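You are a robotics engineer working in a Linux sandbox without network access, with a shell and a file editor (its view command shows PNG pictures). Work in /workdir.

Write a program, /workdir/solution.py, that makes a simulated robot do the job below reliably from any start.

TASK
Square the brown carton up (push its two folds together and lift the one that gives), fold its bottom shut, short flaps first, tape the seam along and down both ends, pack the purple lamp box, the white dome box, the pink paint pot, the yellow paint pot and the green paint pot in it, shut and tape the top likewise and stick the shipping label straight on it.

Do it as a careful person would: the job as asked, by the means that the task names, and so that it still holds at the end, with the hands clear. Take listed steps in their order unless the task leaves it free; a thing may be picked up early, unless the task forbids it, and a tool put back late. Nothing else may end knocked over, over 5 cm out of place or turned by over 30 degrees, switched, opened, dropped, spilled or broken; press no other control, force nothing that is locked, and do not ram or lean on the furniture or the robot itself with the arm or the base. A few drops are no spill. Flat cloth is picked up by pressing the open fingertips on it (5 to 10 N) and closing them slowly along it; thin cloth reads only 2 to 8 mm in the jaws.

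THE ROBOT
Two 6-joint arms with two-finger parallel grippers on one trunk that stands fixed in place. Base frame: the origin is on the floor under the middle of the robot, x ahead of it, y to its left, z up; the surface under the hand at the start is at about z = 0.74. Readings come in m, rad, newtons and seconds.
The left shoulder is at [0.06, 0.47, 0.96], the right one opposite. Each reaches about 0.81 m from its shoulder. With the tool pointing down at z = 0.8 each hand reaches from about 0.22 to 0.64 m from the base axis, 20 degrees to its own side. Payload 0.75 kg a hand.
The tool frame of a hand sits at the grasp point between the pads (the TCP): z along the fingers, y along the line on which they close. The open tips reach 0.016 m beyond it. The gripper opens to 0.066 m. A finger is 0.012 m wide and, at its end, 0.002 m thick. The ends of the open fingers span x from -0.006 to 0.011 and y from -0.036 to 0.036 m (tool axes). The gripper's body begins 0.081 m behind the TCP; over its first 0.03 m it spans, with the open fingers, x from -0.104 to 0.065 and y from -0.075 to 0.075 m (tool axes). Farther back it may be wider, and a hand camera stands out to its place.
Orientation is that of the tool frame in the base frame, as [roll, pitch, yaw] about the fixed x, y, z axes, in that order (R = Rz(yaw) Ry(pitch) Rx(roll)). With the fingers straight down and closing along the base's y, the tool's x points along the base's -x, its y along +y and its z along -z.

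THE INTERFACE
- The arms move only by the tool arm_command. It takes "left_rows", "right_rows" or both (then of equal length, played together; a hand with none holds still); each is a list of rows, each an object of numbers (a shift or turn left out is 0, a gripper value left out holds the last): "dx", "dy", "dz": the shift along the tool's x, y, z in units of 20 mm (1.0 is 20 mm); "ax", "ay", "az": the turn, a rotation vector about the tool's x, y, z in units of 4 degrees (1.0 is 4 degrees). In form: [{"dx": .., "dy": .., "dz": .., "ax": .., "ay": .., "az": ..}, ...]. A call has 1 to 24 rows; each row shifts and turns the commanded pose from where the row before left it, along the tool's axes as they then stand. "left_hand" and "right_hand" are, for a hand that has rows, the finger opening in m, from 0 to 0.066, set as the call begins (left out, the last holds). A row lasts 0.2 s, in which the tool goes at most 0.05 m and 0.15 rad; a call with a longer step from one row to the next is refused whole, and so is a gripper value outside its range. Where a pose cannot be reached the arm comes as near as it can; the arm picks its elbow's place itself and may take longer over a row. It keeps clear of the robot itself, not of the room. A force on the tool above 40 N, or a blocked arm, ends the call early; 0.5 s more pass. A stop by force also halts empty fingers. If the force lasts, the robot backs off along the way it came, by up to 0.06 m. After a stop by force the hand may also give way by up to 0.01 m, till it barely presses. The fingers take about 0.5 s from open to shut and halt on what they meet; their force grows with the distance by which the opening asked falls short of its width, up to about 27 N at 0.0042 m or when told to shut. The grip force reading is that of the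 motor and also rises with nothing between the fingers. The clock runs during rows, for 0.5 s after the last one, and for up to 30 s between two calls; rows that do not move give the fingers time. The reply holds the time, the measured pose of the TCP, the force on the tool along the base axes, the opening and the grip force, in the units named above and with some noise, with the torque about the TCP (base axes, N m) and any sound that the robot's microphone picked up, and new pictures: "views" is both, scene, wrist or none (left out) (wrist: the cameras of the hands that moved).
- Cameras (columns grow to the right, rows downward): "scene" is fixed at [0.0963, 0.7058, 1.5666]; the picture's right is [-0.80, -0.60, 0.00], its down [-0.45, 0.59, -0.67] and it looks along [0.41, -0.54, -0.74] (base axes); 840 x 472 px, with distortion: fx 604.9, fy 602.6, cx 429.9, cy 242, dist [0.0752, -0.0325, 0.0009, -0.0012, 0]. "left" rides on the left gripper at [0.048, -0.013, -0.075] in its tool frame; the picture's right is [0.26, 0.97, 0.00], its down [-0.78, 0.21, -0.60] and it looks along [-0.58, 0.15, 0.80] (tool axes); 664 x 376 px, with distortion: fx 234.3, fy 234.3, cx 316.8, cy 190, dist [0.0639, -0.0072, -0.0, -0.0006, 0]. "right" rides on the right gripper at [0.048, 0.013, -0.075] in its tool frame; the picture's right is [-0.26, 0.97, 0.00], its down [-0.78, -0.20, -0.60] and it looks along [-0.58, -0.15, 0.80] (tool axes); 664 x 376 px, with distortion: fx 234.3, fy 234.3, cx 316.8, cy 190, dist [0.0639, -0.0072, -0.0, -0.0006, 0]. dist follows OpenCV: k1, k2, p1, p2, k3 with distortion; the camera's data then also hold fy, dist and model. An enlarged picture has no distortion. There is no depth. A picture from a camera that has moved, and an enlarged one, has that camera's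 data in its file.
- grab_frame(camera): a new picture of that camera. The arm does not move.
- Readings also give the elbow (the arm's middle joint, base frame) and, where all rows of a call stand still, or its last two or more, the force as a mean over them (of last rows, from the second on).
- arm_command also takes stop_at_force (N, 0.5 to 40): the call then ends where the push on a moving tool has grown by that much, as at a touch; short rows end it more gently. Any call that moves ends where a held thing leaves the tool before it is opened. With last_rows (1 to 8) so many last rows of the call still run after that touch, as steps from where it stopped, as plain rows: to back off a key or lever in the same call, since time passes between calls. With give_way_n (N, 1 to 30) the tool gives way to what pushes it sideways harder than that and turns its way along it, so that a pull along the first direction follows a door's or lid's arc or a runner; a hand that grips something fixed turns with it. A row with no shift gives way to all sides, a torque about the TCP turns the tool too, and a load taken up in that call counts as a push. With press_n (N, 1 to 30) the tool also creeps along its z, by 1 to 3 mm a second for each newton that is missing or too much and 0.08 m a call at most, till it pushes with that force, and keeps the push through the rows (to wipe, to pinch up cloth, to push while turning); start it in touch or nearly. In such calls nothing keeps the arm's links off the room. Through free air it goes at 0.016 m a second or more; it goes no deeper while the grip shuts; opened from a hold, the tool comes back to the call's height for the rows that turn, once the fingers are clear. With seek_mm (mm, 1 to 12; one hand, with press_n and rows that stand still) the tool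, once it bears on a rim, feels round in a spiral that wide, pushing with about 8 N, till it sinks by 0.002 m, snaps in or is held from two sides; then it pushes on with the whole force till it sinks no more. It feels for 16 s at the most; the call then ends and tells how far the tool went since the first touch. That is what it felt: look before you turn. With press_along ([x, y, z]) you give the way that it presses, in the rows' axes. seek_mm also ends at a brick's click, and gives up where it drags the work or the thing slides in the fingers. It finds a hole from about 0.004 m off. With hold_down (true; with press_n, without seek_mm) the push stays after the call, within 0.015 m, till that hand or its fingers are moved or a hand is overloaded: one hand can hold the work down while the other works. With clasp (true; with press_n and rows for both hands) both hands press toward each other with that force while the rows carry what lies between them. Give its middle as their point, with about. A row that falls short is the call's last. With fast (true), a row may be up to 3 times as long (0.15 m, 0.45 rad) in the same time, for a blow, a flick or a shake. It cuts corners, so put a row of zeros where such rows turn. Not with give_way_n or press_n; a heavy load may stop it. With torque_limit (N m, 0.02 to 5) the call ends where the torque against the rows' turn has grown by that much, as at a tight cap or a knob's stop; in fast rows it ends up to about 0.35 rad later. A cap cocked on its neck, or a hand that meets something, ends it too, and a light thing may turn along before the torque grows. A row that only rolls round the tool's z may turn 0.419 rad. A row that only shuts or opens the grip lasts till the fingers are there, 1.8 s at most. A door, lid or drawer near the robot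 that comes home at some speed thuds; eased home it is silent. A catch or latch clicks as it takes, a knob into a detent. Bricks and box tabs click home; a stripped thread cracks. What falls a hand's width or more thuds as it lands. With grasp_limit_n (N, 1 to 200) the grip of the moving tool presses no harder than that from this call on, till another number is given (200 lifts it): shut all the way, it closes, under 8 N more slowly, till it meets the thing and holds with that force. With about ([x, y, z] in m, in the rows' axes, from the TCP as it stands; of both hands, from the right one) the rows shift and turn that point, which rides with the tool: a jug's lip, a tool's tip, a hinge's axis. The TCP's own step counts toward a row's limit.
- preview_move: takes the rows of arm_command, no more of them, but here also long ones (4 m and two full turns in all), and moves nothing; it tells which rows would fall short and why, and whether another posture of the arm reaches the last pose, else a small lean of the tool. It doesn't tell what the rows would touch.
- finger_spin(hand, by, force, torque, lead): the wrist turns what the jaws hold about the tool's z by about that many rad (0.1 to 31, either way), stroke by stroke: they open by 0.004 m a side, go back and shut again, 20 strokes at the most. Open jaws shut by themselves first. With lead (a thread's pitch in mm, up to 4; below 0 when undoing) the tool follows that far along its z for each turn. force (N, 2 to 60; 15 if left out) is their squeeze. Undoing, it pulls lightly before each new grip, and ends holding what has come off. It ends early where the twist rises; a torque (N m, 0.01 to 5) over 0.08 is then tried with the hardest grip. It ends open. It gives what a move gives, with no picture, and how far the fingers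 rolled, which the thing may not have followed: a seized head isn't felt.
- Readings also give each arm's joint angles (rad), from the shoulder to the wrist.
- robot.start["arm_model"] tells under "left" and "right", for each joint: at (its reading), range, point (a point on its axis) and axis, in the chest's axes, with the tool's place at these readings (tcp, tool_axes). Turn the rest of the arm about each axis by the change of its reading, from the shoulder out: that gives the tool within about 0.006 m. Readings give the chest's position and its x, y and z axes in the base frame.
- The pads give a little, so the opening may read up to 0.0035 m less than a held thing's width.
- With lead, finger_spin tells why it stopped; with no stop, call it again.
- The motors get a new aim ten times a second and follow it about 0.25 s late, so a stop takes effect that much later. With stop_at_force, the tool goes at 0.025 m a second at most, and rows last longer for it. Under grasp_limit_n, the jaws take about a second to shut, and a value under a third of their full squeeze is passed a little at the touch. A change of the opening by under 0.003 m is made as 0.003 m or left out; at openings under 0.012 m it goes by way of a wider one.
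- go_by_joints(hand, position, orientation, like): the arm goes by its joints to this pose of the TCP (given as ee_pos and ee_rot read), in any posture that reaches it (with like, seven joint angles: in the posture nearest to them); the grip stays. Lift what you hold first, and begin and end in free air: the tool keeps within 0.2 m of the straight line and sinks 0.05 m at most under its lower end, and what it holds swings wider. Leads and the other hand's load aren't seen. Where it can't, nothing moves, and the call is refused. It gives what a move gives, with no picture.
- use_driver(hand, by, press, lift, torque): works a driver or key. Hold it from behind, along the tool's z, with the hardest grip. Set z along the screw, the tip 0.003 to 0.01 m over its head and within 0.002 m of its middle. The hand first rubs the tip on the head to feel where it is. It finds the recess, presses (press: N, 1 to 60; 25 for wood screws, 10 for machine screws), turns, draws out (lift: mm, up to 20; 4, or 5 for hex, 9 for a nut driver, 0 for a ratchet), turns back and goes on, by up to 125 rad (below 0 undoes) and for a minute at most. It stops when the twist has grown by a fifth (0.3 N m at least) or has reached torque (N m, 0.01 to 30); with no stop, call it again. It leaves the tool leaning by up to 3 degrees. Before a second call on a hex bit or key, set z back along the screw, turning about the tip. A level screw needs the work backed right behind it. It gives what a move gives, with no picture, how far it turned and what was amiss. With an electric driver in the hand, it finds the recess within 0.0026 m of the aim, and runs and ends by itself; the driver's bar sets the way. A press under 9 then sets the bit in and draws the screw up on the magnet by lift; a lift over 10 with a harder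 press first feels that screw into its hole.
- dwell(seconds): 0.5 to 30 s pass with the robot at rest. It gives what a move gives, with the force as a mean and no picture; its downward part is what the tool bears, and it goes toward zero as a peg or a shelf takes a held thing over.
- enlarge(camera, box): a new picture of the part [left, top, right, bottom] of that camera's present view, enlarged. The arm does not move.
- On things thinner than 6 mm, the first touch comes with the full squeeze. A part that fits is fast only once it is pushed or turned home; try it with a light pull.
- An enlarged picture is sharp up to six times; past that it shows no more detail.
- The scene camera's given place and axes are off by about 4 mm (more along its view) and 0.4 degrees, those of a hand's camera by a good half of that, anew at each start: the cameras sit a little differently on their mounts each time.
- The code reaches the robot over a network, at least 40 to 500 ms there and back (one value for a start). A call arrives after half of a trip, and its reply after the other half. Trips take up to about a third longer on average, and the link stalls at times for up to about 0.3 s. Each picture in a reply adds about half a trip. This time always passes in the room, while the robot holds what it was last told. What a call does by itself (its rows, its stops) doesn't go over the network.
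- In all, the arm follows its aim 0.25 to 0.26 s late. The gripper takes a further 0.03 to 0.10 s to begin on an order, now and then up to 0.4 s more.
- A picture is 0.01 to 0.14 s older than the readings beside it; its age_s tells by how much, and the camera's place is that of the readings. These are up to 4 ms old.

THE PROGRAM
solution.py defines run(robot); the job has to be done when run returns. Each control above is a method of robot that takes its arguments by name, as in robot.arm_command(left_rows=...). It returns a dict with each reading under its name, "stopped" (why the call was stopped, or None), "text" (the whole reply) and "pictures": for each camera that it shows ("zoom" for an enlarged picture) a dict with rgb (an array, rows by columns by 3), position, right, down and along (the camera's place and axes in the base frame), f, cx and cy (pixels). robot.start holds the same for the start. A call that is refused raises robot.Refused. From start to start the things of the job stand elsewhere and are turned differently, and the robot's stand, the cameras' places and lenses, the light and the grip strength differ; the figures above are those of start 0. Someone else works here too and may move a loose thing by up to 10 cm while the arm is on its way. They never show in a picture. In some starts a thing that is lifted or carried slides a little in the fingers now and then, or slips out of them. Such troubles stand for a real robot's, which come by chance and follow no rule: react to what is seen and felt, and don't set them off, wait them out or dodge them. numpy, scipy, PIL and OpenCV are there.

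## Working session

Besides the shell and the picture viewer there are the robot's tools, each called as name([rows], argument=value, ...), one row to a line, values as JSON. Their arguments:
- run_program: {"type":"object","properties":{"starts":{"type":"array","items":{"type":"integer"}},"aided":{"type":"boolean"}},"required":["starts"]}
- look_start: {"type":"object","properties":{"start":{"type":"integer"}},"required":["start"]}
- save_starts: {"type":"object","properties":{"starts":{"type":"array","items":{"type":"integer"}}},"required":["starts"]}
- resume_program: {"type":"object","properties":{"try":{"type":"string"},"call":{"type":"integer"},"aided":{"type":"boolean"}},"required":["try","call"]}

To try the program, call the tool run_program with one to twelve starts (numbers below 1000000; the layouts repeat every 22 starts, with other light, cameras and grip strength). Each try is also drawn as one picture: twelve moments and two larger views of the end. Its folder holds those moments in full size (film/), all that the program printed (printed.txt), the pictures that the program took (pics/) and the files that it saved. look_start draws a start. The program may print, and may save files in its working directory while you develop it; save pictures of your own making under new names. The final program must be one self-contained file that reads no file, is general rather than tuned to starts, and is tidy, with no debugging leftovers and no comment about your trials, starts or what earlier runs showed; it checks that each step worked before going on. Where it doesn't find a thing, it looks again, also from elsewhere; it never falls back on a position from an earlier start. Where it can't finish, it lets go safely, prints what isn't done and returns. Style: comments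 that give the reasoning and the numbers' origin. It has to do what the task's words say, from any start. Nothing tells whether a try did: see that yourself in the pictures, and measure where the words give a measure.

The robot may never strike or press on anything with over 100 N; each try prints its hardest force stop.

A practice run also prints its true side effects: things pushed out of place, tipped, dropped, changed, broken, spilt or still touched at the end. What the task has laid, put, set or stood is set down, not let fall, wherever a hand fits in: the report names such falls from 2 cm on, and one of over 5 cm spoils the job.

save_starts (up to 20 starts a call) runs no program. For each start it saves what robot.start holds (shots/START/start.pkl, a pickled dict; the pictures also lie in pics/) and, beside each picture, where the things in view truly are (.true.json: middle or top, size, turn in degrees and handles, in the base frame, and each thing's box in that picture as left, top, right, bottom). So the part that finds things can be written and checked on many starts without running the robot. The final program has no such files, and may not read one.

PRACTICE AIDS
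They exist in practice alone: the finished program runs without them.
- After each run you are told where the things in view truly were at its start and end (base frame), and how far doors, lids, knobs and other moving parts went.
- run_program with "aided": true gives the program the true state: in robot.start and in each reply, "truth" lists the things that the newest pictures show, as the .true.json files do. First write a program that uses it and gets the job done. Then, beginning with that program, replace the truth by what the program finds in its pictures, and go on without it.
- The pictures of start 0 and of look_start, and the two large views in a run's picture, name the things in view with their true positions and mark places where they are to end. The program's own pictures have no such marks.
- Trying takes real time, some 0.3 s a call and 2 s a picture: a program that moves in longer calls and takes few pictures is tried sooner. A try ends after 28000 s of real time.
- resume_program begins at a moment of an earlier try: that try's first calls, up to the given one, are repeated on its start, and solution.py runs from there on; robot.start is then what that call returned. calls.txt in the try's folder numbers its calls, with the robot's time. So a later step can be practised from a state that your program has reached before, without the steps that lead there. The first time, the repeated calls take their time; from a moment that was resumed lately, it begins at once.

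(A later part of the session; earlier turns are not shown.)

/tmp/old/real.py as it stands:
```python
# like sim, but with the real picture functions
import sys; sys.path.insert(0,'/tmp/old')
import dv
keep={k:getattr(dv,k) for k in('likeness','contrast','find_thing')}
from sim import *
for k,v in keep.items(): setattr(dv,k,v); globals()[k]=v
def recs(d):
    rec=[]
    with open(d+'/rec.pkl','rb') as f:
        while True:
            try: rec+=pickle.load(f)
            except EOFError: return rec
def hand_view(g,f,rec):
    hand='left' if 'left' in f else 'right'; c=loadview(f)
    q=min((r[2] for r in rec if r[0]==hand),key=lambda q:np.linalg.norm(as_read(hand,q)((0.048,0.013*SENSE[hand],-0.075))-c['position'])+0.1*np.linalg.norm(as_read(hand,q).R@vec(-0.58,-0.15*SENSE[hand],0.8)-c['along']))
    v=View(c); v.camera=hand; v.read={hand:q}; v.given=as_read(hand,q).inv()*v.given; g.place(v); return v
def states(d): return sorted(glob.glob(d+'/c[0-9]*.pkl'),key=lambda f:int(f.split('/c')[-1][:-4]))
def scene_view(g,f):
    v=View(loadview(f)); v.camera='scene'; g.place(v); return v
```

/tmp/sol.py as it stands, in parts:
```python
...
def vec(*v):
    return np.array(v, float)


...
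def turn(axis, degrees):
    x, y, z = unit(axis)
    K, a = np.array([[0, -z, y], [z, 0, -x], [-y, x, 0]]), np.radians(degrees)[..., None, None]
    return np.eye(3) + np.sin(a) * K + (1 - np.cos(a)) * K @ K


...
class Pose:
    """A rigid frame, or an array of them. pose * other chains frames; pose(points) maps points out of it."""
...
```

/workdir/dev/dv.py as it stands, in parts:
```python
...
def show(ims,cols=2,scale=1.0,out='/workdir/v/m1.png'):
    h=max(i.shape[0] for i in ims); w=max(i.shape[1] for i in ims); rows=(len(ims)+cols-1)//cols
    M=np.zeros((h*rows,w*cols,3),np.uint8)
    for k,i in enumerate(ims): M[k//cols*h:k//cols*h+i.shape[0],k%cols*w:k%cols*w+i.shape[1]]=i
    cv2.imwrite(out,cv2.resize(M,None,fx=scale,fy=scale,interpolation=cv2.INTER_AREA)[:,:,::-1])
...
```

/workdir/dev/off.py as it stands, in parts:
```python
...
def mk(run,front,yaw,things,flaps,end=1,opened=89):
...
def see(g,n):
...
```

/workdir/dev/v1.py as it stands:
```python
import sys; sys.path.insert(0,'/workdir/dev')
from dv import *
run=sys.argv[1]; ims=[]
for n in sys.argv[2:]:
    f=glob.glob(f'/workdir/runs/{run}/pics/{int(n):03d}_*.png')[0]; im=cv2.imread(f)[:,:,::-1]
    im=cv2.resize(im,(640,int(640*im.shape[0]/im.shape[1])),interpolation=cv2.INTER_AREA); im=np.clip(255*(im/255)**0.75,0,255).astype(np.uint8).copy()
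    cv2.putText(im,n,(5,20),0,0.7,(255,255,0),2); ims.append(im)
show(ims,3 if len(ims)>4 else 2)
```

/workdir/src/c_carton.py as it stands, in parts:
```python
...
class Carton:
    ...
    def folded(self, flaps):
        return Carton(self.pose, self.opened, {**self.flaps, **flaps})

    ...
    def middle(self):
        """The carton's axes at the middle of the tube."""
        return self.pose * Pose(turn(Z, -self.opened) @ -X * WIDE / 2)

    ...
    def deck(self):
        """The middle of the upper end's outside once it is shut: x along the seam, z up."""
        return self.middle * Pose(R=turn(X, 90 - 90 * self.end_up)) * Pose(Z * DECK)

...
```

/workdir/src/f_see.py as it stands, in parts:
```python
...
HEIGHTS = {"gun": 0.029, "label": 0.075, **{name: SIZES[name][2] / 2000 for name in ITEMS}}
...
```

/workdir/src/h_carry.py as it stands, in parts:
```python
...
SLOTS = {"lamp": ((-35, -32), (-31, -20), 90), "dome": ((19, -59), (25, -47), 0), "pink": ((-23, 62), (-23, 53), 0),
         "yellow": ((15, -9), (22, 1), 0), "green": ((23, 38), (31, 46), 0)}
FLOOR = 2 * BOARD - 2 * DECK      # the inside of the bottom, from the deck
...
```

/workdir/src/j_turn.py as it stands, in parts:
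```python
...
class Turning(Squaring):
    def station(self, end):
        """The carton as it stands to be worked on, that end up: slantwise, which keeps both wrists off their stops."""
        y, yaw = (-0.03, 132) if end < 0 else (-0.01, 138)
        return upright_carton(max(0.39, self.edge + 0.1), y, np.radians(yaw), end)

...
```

View /workdir/v/m1.png

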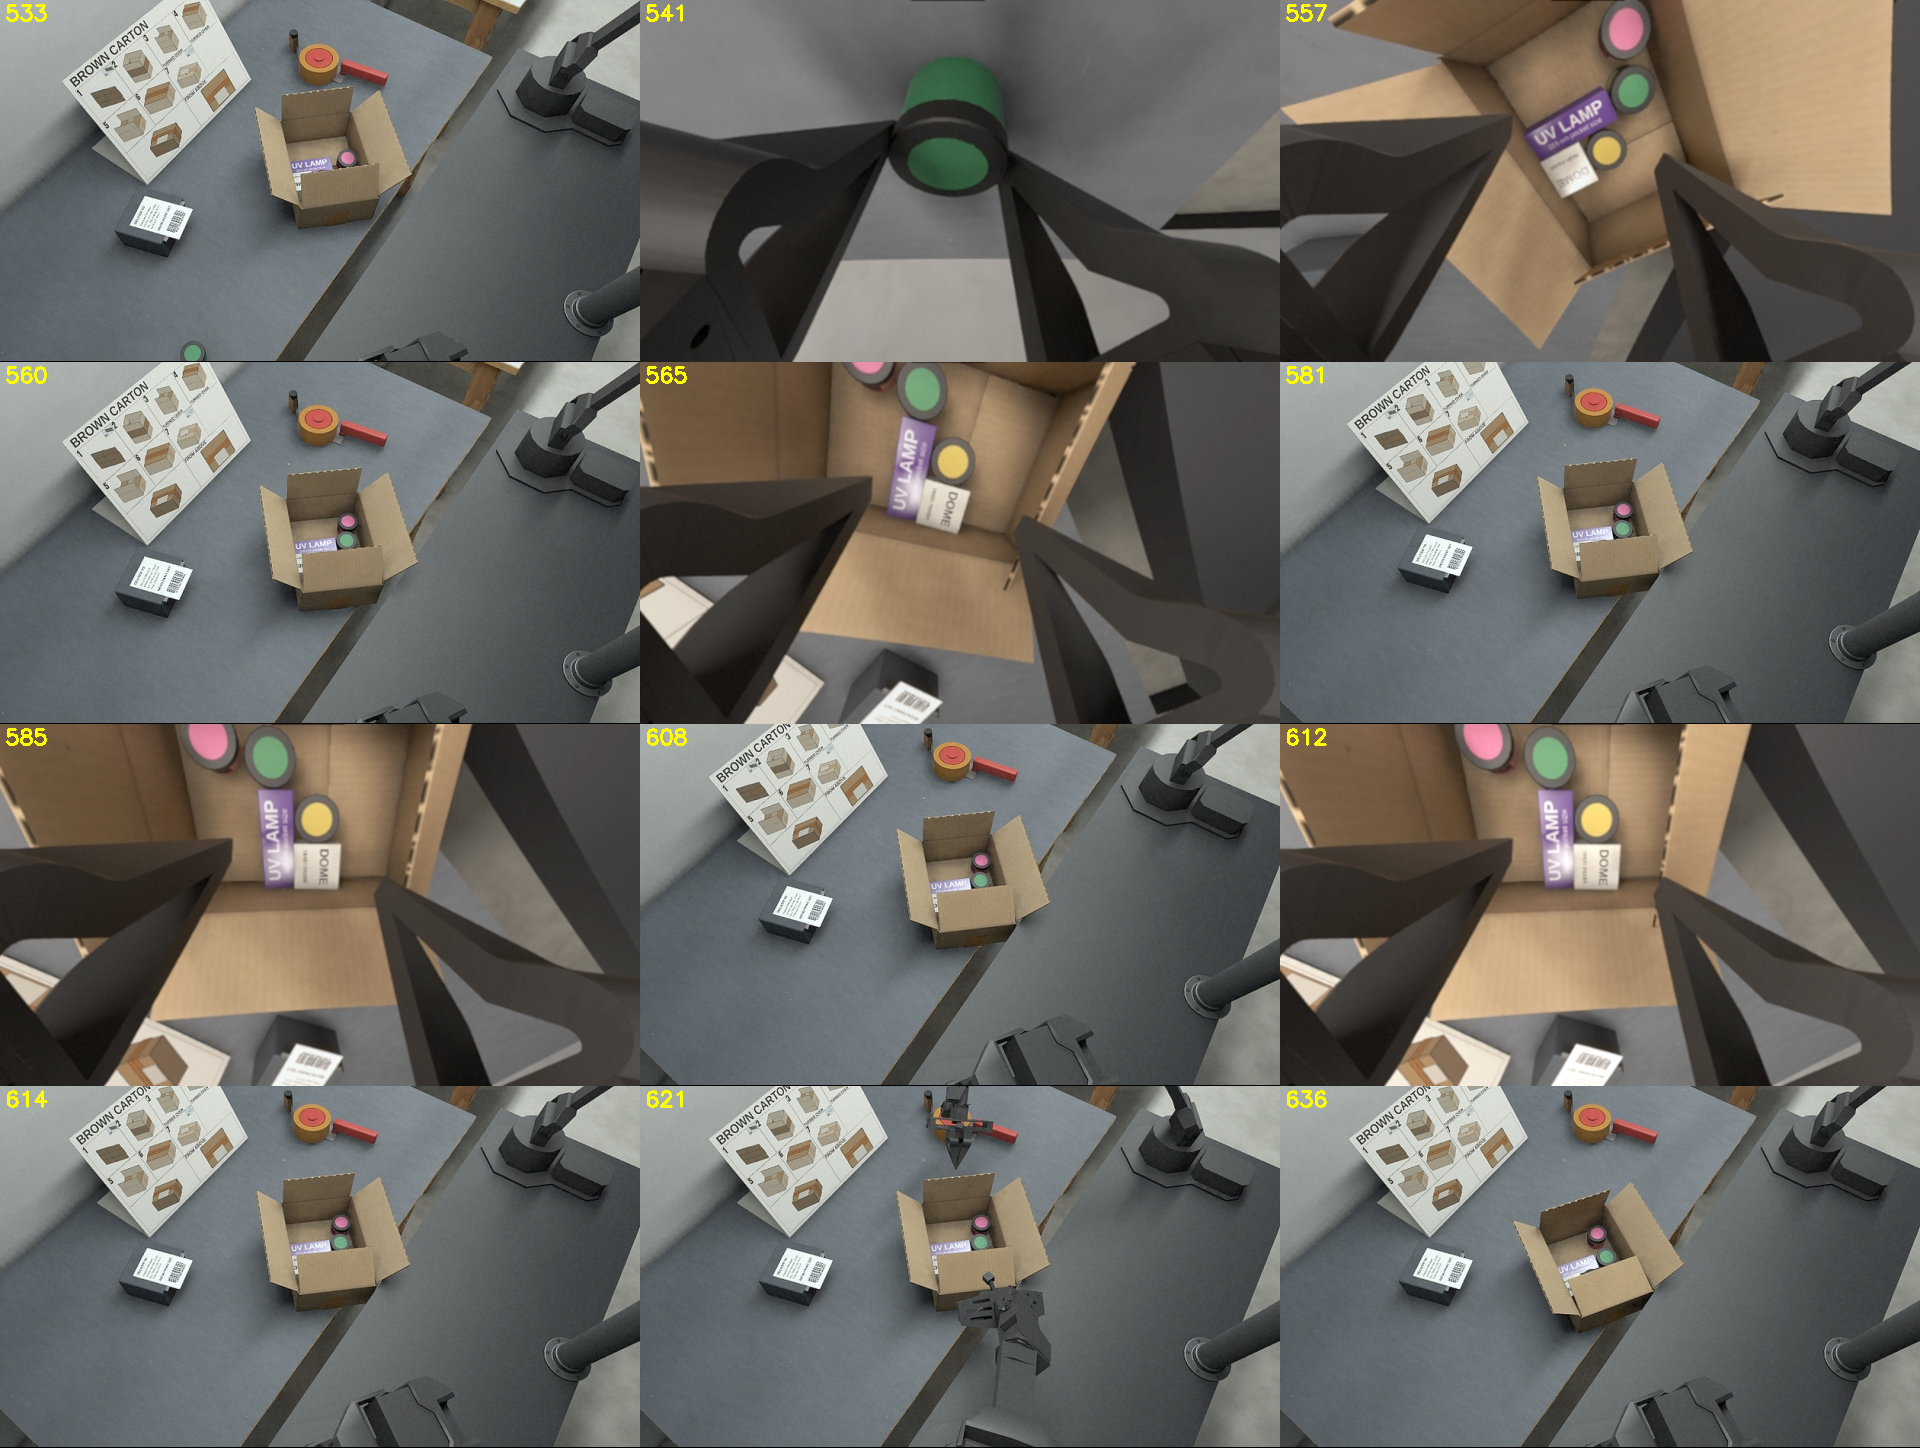

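```bash
cd /workdir/dev && python v1.py 103_start83 295 303 312 315 342 369 395 398 422 425 463 499
```

```text
(no output)
```

View /workdir/v/m1.png

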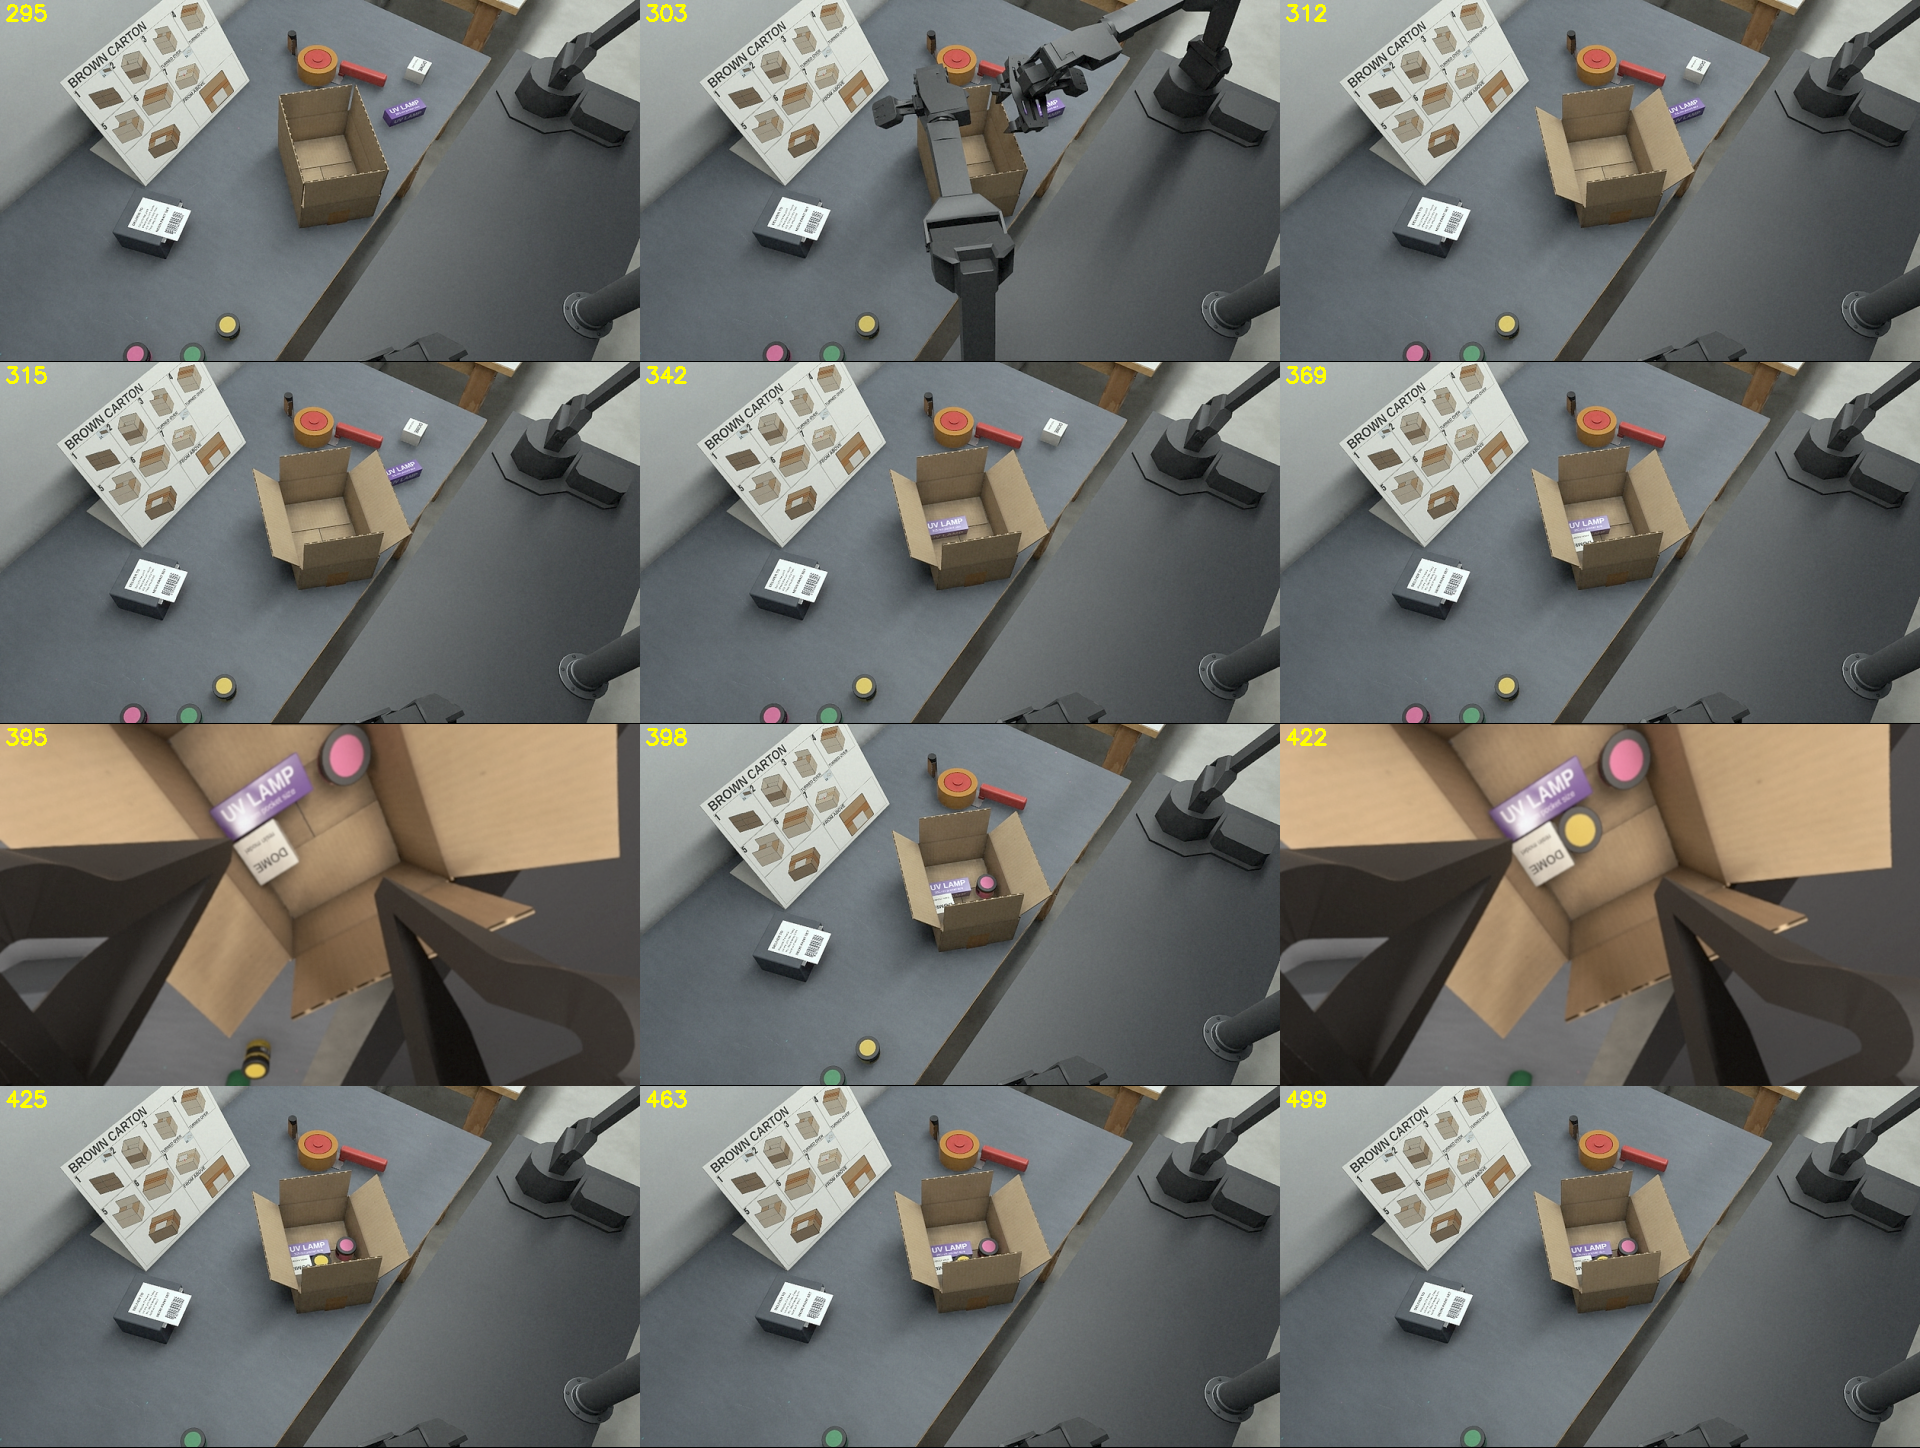

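```bash
cd /workdir && cat src/f_see.py | sed -n '/^class Silhouette/,$p'; cat dev/real.py; cat dev/sim.py
```

```text
class Silhouette:
    """A view's card-coloured pixels, redrawn as a small picture without distortion round a point."""
    SIZE, FIELD = 256, 0.3            # pixels, and metres to either side of that point

    def __init__(self, view, middle, backdrop, covers, things):
        """backdrop is a view of the same camera with the carton painted out.

        covers are boxes that may hide card, and things are boxes that may also look like it."""
        self.eye = Pose(view.pose.p, axes_zy(middle - view.pose.p, -Z))
        self.focal = self.SIZE / 2 * np.linalg.norm(middle - view.pose.p) / self.FIELD
        (brown, lit), (behind, _) = self.redraw(view), self.redraw(backdrop)
        # Card has to be browner than what lies behind it, which may be a brownish floor.
        least = np.clip(behind + 0.08, 0.2, 0.45)
        self.card = np.clip((brown - least) / (0.55 - least), 0, 1)
        front = [slab for slab in covers + things if np.linalg.norm(slab.pose.p - self.eye.p) < np.linalg.norm(middle - self.eye.p) + 0.15]
        hidden, alike = (cv2.dilate(mask, np.ones((5, 5))) for mask in (
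            self.draw(front), np.maximum(self.draw(things), np.clip((behind - 0.35) / 0.1, 0, 1))))
        # Brown proves nothing in front of wood or tape; its lack proves nothing in deep shade or behind something.
        self.proof = self.card * (1 - alike)
        self.known = self.proof + (1 - self.card) * cv2.erode(lit, np.ones((3, 3))) * (1 - hidden)

    def redraw(self, view):
        """How brown each pixel is, up to what surely is card, and how well lit."""
        row, column = grid(*[(np.arange(self.SIZE) - self.SIZE / 2) / self.focal] * 2)
        uv = view.project(self.eye(np.c_[column, row, 0 * row + 1])).reshape(self.SIZE, self.SIZE, 2).astype(np.float32)
        layers = np.dstack([brownness(view.rgb).clip(0.15, 0.55), (view.rgb.max(2) / 20 - 1).clip(0, 1)]).astype(np.float32)
        return cv2.split(cv2.remap(cv2.GaussianBlur(layers, (0, 0), 0.4 * view.focal[0] / self.focal), uv, None, cv2.INTER_LINEAR))

    def draw(self, slabs, scale=1.0, fine=3):
        picture = np.zeros((self.SIZE * fine,) * 2, np.uint8)
        for corners in self.eye.inv()(np.array([slab.corners() for slab in slabs]).reshape(-1, 8, 3)):
            if corners[:, 2].min() > 0.02:
                uv = (corners[:, :2] / corners[:, 2:] * self.focal * scale + self.SIZE / 2 + 0.5) * fine - 0.5
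                cv2.fillConvexPoly(picture, cv2.convexHull(np.rint(uv * 16).astype(np.int32)), 255, cv2.LINE_8, 4)
        return cv2.resize(picture, (self.SIZE,) * 2, interpolation=cv2.INTER_AREA).astype(np.float32) / 255

    def misfit(self, slabs, scale, blur):
        difference = cv2.GaussianBlur((self.draw(slabs, scale) * self.known - self.proof).astype(np.float32), (0, 0), blur)
        return difference[::int(blur), ::int(blur)].ravel() * int(blur)

    def disagreement(self, carton):
        """The area where the carton is drawn on no card, or card is left over beside it, as a share of its own."""
        drawn = self.draw(carton.slabs())
        near = cv2.dilate(drawn, np.ones((21, 21))) * self.known
        return ((np.abs(drawn - self.card) > 0.6) * near).sum() / ((drawn * np.maximum(self.known, 0.4)).sum() + 1)


def fit_carton(carton, silhouette):
    """Slide, turn and shear the carton, and swing its upper flaps, till it covers just the card in the picture."""
    def varied(x):
        pose = carton.pose.turned(Z, x[2], carton.middle.p).shifted((x[0] / 1000, x[1] / 1000, 0))
        return Carton(pose, x[3] if carton.opened > FLAT else carton.opened, carton.flaps).folded(dict(zip(free, x[5:])))

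    def misfit(x, blur):
        # The camera's distance may be 2 % off, so the drawing's scale is left free too.
        return silhouette.misfit(varied(x).slabs(), 1 + x[4] / 100, blur)

    free = [(wall, carton.end_up) for wall in WALLS if carton.stands and carton.flaps[wall, carton.end_up] != 90]
    # There is a weak pull toward what is expected; a tube that is taped or has been stood up is square within 2 degrees.
    opened, firm = (89.5, 2.5) if carton.shut or (carton.stands and abs(carton.opened - 90) < 10) else (carton.opened, 0.1)
    expected = np.r_[0.0, 0, 0, opened, 0, [carton.flaps[flap] for flap in free]]
    stiffness = np.r_[0.001, 0.001, 0.003, firm, 2, [0.02] * len(free)]
    x, steps = expected.copy(), np.r_[2, 2, 0.8, 1, 0.5, [2] * len(free)]
    for blur in (12, 12, 8, 8, 5, 0, 3, 3, 1.5, 1.5):
        if not blur:
            # A flap that is far from where it should be gives no slope to follow, so each is tried all round.
            for k, flap in enumerate(free, 5):
                if flap[0] in SHORT_WALLS and abs(expected[k]) < 14:      # not folded yet, but maybe bent a little
                    expected[k], stiffness[k] = 0, 0.5
                    continue
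                x[k] = min(x[k], *range(-44, 100, 15), key=lambda a: (
                    np.sum(misfit(np.r_[x[:k], a, x[k + 1:]], 3) ** 2) + stiffness[k] * (a - expected[k]) ** 2))
                # A long flap that seems near an angle of rest is within 2 degrees of it; an unbent one is quite straight.
                for rest in (SPLAYED, 0, CREASED) if flap[0] in LONG_WALLS else ():
                    if abs(x[k] - rest) < 14:
                        expected[k], stiffness[k] = rest, 2.5 if rest else 25
            continue
        now = misfit(x, blur)
        slopes = np.array([misfit(x + step, blur) - misfit(x - step, blur) for step in np.diag(steps)]) / (2 * steps[:, None])
        held = stiffness + (np.arange(len(x)) > 2) * 100 * (blur > 5)
        x -= np.linalg.solve(slopes @ slopes.T + np.diag(held), slopes @ now + stiffness * (x - expected))
        x[5:] = np.maximum(x[5:], SPLAYED - 8)
    return varied(x)


def seek_carton(carton, silhouette):
    """Guesses for a carton that is not as it was left: tipped a quarter turn, swung, sheared and slid."""
    guesses, score = [], (2 * silhouette.card - 1) * silhouette.known
    for tip, yaw, opened in zip(*grid([0, -90, 90], np.arange(-60, 61, 20), [SQUARE] if carton.shut else [FLAT, 20, 45, 70, 90, 110])):
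        guess = Carton(Pose(R=turn(Z, yaw) @ carton.pose.R @ turn(X, tip)), opened, carton.flaps)
        if not carton.shut and max(guess.pose.R[2, 1], -guess.pose.R[2, 2]) < 0.7:
            continue                  # an open tube looks the same either way up
        lowest = min(slab.corners()[:, 2].min() for slab in guess.slabs())
        guess.pose = guess.pose.shifted((carton.middle.p - guess.middle.p) * [1, 1, 0] + Z * (TABLE - lowest))
        match = cv2.matchTemplate(np.pad(score, 56), silhouette.draw(guess.slabs()), cv2.TM_CCORR)
        row, column = np.array(np.unravel_index(match.argmax(), match.shape)) - 56
        ray = silhouette.eye.R @ vec(column, row, silhouette.focal)
        spot = silhouette.eye.p + ray * (carton.middle.p - silhouette.eye.p)[2] / ray[2]
        guess.pose = guess.pose.shifted(spot - carton.middle.p)
        guesses.append((match.max(), guess))
    return [guess for _, guess in sorted(guesses, key=lambda found: -found[0])[:6]]
# like sim, but with the real picture functions
import sys; sys.path.insert(0,'/workdir/dev')
import dv
keep={k:getattr(dv,k) for k in('likeness','contrast','find_thing')}
from sim import *
for k,v in keep.items(): setattr(dv,k,v); globals()[k]=v
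def recs(d):
    rec=[]
    with open(d+'/rec.pkl','rb') as f:
        while True:
            try: rec+=pickle.load(f)
            except EOFError: return rec
def hand_view(g,f,rec):
    hand='left' if 'left' in f else 'right'; c=loadview(f)
    q=min((r[2] for r in rec if r[0]==hand),key=lambda q:np.linalg.norm(as_read(hand,q)((0.048,0.013*SENSE[hand],-0.075))-c['position'])+0.1*np.linalg.norm(as_read(hand,q).R@vec(-0.58,-0.15*SENSE[hand],0.8)-c['along']))
    v=View(c); v.camera=hand; v.read={hand:q}; v.given=as_read(hand,q).inv()*v.given; g.place(v); return v
def states(d): return sorted(glob.glob(d+'/c[0-9]*.pkl'),key=lambda f:int(f.split('/c')[-1][:-4]))
def scene_view(g,f):
    v=View(loadview(f)); v.camera='scene'; g.place(v); return v
# the job with no robot: arms go where they are told, things are where they are believed
import sys,os; sys.path.insert(0,'/workdir/dev'); os.makedirs('/tmp/dry',exist_ok=True); os.chdir('/tmp/dry')
import dv
from dv import *
LAY=pickle.load(open('/workdir/st/layouts.pkl','rb'))
class Sim(DevRig):
    def __init__(s,k):
        L=LAY[k]; s.T={}; s.heard=''; s.n=0; s.rows=0; s.trail=[]; s.halt=True; s.arms={h:Arm(h) for h in HANDS}; s.left,s.right=s.arms['left'],s.arms['right']
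        s.scene=View({**L['eye'],'rgb':np.zeros((472,840,3),np.uint8)}); s.scene_fix=Pose(); s.blank(); s.reply={'clock':0}
        s.rests={h:s.resting(h) for h in HANDS}
        for h,a in s.arms.items(): a.q=s.rests[h]; a.sent=a.aim; a.width=OPEN
        s.call('x'); s.things={n:Pose(*p) for n,p in L['things'].items()}; s.carton=flat_carton(*L['flat']); s.bound_table()
    def call(s,name,**a):
        for h in HANDS:
            s.reply[h+'_joint angles']=np.insert(s.arms[h].q,2,0); s.reply[h+'_width']=s.arms[h].width; s.reply[h+'_force']=0
        s.rows+=len(a.get('left_rows',a.get('right_rows',[]))); s.n+=1; s.reply.update(stopped=None,text=''); s.heard+='rip'+(' snap' if getattr(s,'stop',None) and s.stop[3]<0 and s.stop[2]<-50 else ''); return s.reply
    def note(s,*a): pass
    def save(s,*a): pass
    def see_carton(s,*a,**k): pass
    def confirm_carton(s): pass
    def held(s,*a): pass
    def has(s,*a): return True
    def pinches(s,*a): pass
    def see_gun(s,*a,**k): pass
    def pry(s): return getattr(s,'PRY',25) if s.stop[0]>0.125 and s.levered<0 and (s.stop[3] or s.stop[2]<-43 and s.stop[1]<-0.02) else 0
    def feel_table(s,*a): return dict.fromkeys(HANDS,0.0)
    def look_round(s): [s.park(h) for h in HANDS]
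    def bear(s,*a,**k): return (Squaring.bear(s,*a,**k),0.41-0.01*(a[0][-1][0]==21))[1]
    def play(s,tracks,*a,**k):
        for h,t in tracks.items(): s.trail+=[(getattr(s,'k',0),h,q,s.arms[h].width,s.arms[h].load) for q in t[::2]]
        return Rig.play(s,tracks,*a,**k)
    def at(s,hand): return forward(hand,getattr(s,'rest_on',{}).get(hand,s.joints(hand)))
    def see_thing(s,*a,**k): return Pose()
    def look(s,*a,**k): pass
dv.likeness=lambda *a:None
dv.contrast=lambda v,i,o,poses,w:1-np.linalg.norm(poses.p-poses.p.mean(0),axis=1)
dv.snap=dv.roll=lambda *a,**k:None
dv.find_thing=lambda n,v,last=None:last if n=="label" and last.p[2]>0.83 else None
Arm.pressing=lambda s,q,*a:q
def plot(g,extra=(),txt=''):
    im=np.full((300,520,3),255,np.uint8); P=lambda p:(int((0.7-p[1])*370),int((0.9-p[0])*370))
    for x in np.arange(0.2,0.81,0.1): cv2.line(im,P((x,-0.7)),P((x,0.7)),(225,225,225),1)
    for y in np.arange(-0.6,0.61,0.1): cv2.line(im,P((0.1,y)),P((0.9,y)),(225,225,225) if abs(y)>.01 else (150,150,150),1)
    cv2.line(im,P((g.edge,-0.7)),P((g.edge,0.7)),(255,150,150),1)
    def draw(slabs,col):
        for b in slabs: cv2.polylines(im,[cv2.convexHull(np.array([P(c) for c in b.corners()]))],True,col,1)
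    for slabs,col in extra: draw(slabs,col)
    C={'pink':(255,100,160),'yellow':(220,190,0),'green':(0,150,0),'lamp':(130,0,200),'dome':(0,150,200),'gun':(255,0,0)}
    for n,p in g.things.items(): draw(placed(p,PARTS[n]),C.get(n,(0,0,0)))
    draw(g.carton.slabs(),(170,120,60)); cv2.putText(im,txt,(5,20),0,0.55,(0,0,0),1); cv2.rectangle(im,(0,0),(519,299),(0,0,0)); return im
def from_state(path):
    open('log.txt','w'); g=Sim(3); st=pickle.load(open(path if path[0]=='/' else '/workdir/runs/'+path,'rb')); rep=g.reply; g.__dict__.update(st); g.reply=rep; SHOULDER.update(st['shoulder']); g.T={}; g.halt=True; g.call('x'); return g
def tail(*keys): print(''.join(l[:200].rstrip()+'\n' for l in open('log.txt') if l.strip().startswith(keys)),end='')
```

```bash
cd /workdir/dev && cat > t_83.py <<'E'
from off import *
import off
g=mk('103_start83',(0.45,0.06),-48,{'lamp':None,'dome':None,'pink':None,'yellow':None,'green':None},{('front',1):0,('back',1):0})
g.carton=g.station(1); print(g.carton.middle.p,g.carton.deck.R[:,0]); ims=[]
for n in (295,312,315,342,369,398,425,463,499,533,560,581,608,614,636,637):
    if n==312: g.carton=g.carton.folded({('front',1):-30,('back',1):-30})
    if n==636: g.carton=g.carton.folded({('left',1):90,('right',1):90})
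    if n==342: g.packed['lamp']=Pose(vec(-0.035,-0.032,FLOOR+HEIGHTS['lamp']),turn(Z,90))
    for k,m in (('dome',369),('pink',398),('yellow',425),('green',560)):
        if n==m: g.packed[k]=Pose(vec(*np.array(SLOTS[k][0])/1000,FLOOR+HEIGHTS[k]))
    r=see(g,n); print('   ',g.carton.middle.p)
    if n in (315,425,533,614,636,637): ims+=r
show(ims,4)
E
python t_83.py
```

```text
[ 0.39  -0.01   0.793] [-0.7431  0.6691  0.    ]
295 d=0.014 [-6.  2.  0.] [ 0.  0. -0.] 90.0 {'f': 0, 'l': 0, 'b': 0, 'r': -2}
    [ 0.3845 -0.0076  0.793 ]
312 d=0.007 [-4. -2.  0.] [ 0.   0.  -0.4] 89.9 {'f': -42, 'l': 0, 'b': -42, 'r': 0}
    [ 0.3802 -0.01    0.793 ]
315 d=0.007 [ 0. -0.  0.] [ 0.  0. -0.] 90.0 {'f': -42, 'l': 0, 'b': -42, 'r': 0}
    [ 0.3802 -0.01    0.793 ]
342 d=0.007 [4. 3. 0.] [0.  0.  0.7] 90.0 {'f': -42, 'l': 0, 'b': -42, 'r': 0}
    [ 0.3846 -0.0066  0.793 ]
369 d=0.009 [2. 2. 0.] [ 0.   0.  -0.2] 89.8 {'f': -42, 'l': 0, 'b': -42, 'r': 0}
    [ 0.3863 -0.0048  0.793 ]
398 d=0.009 [0. 0. 0.] [0. 0. 0.] 89.9 {'f': -42, 'l': 0, 'b': -42, 'r': 0}
    [ 0.3865 -0.0047  0.793 ]
425 d=0.009 [2. 2. 0.] [ 0.   0.  -1.3] 89.8 {'f': -42, 'l': 0, 'b': -42, 'r': 0}
    [ 0.3884 -0.0027  0.793 ]
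463 d=0.009 [-1. -0.  0.] [ 0.   0.  -0.2] 90.0 {'f': -42, 'l': 0, 'b': -42, 'r': 0}
    [ 0.3875 -0.0029  0.793 ]
499 d=0.008 [-0.  0.  0.] [0. 0. 0.] 89.9 {'f': -42, 'l': 0, 'b': -42, 'r': 0}
    [ 0.3874 -0.0025  0.793 ]
533 d=0.008 [-3.  3.  0.] [ 0.   0.  -0.3] 89.9 {'f': -42, 'l': 0, 'b': -42, 'r': -1}
    [0.384  0.0009 0.793 ]
560 d=0.011 [-42.  42.   0.] [ 0.   0.  -2.3] 90.2 {'f': -42, 'l': 0, 'b': -42, 'r': -1}
    [0.3423 0.0425 0.793 ]
581 d=0.010 [-19.  22.   0.] [0.  0.  0.5] 90.2 {'f': -42, 'l': 0, 'b': -42, 'r': -1}
    [0.3238 0.064  0.793 ]
608 d=0.014 [-0. -0.  0.] [ 0.  0. -0.] 90.1 {'f': -42, 'l': 0, 'b': -42, 'r': -1}
    [0.3238 0.0637 0.793 ]
614 d=0.014 [ 0. -0.  0.] [0. 0. 0.] 90.1 {'f': -42, 'l': 0, 'b': -42, 'r': -1}
    [0.3238 0.0637 0.793 ]
the carton is not as it should be
636 d=0.111 [0. 0. 0.] [ 0.   0.  13.3] 90.3 {'f': -40, 'l': 90, 'b': -42, 'r': 90}
    [0.3313 0.112  0.793 ]
the carton is not as it should be
637 d=0.098 [0. 0. 0.] [ 0.   0.  13.7] 90.9 {'f': -40, 'l': 90, 'b': -42, 'r': 90}
    [0.3317 0.1127 0.793 ]
```

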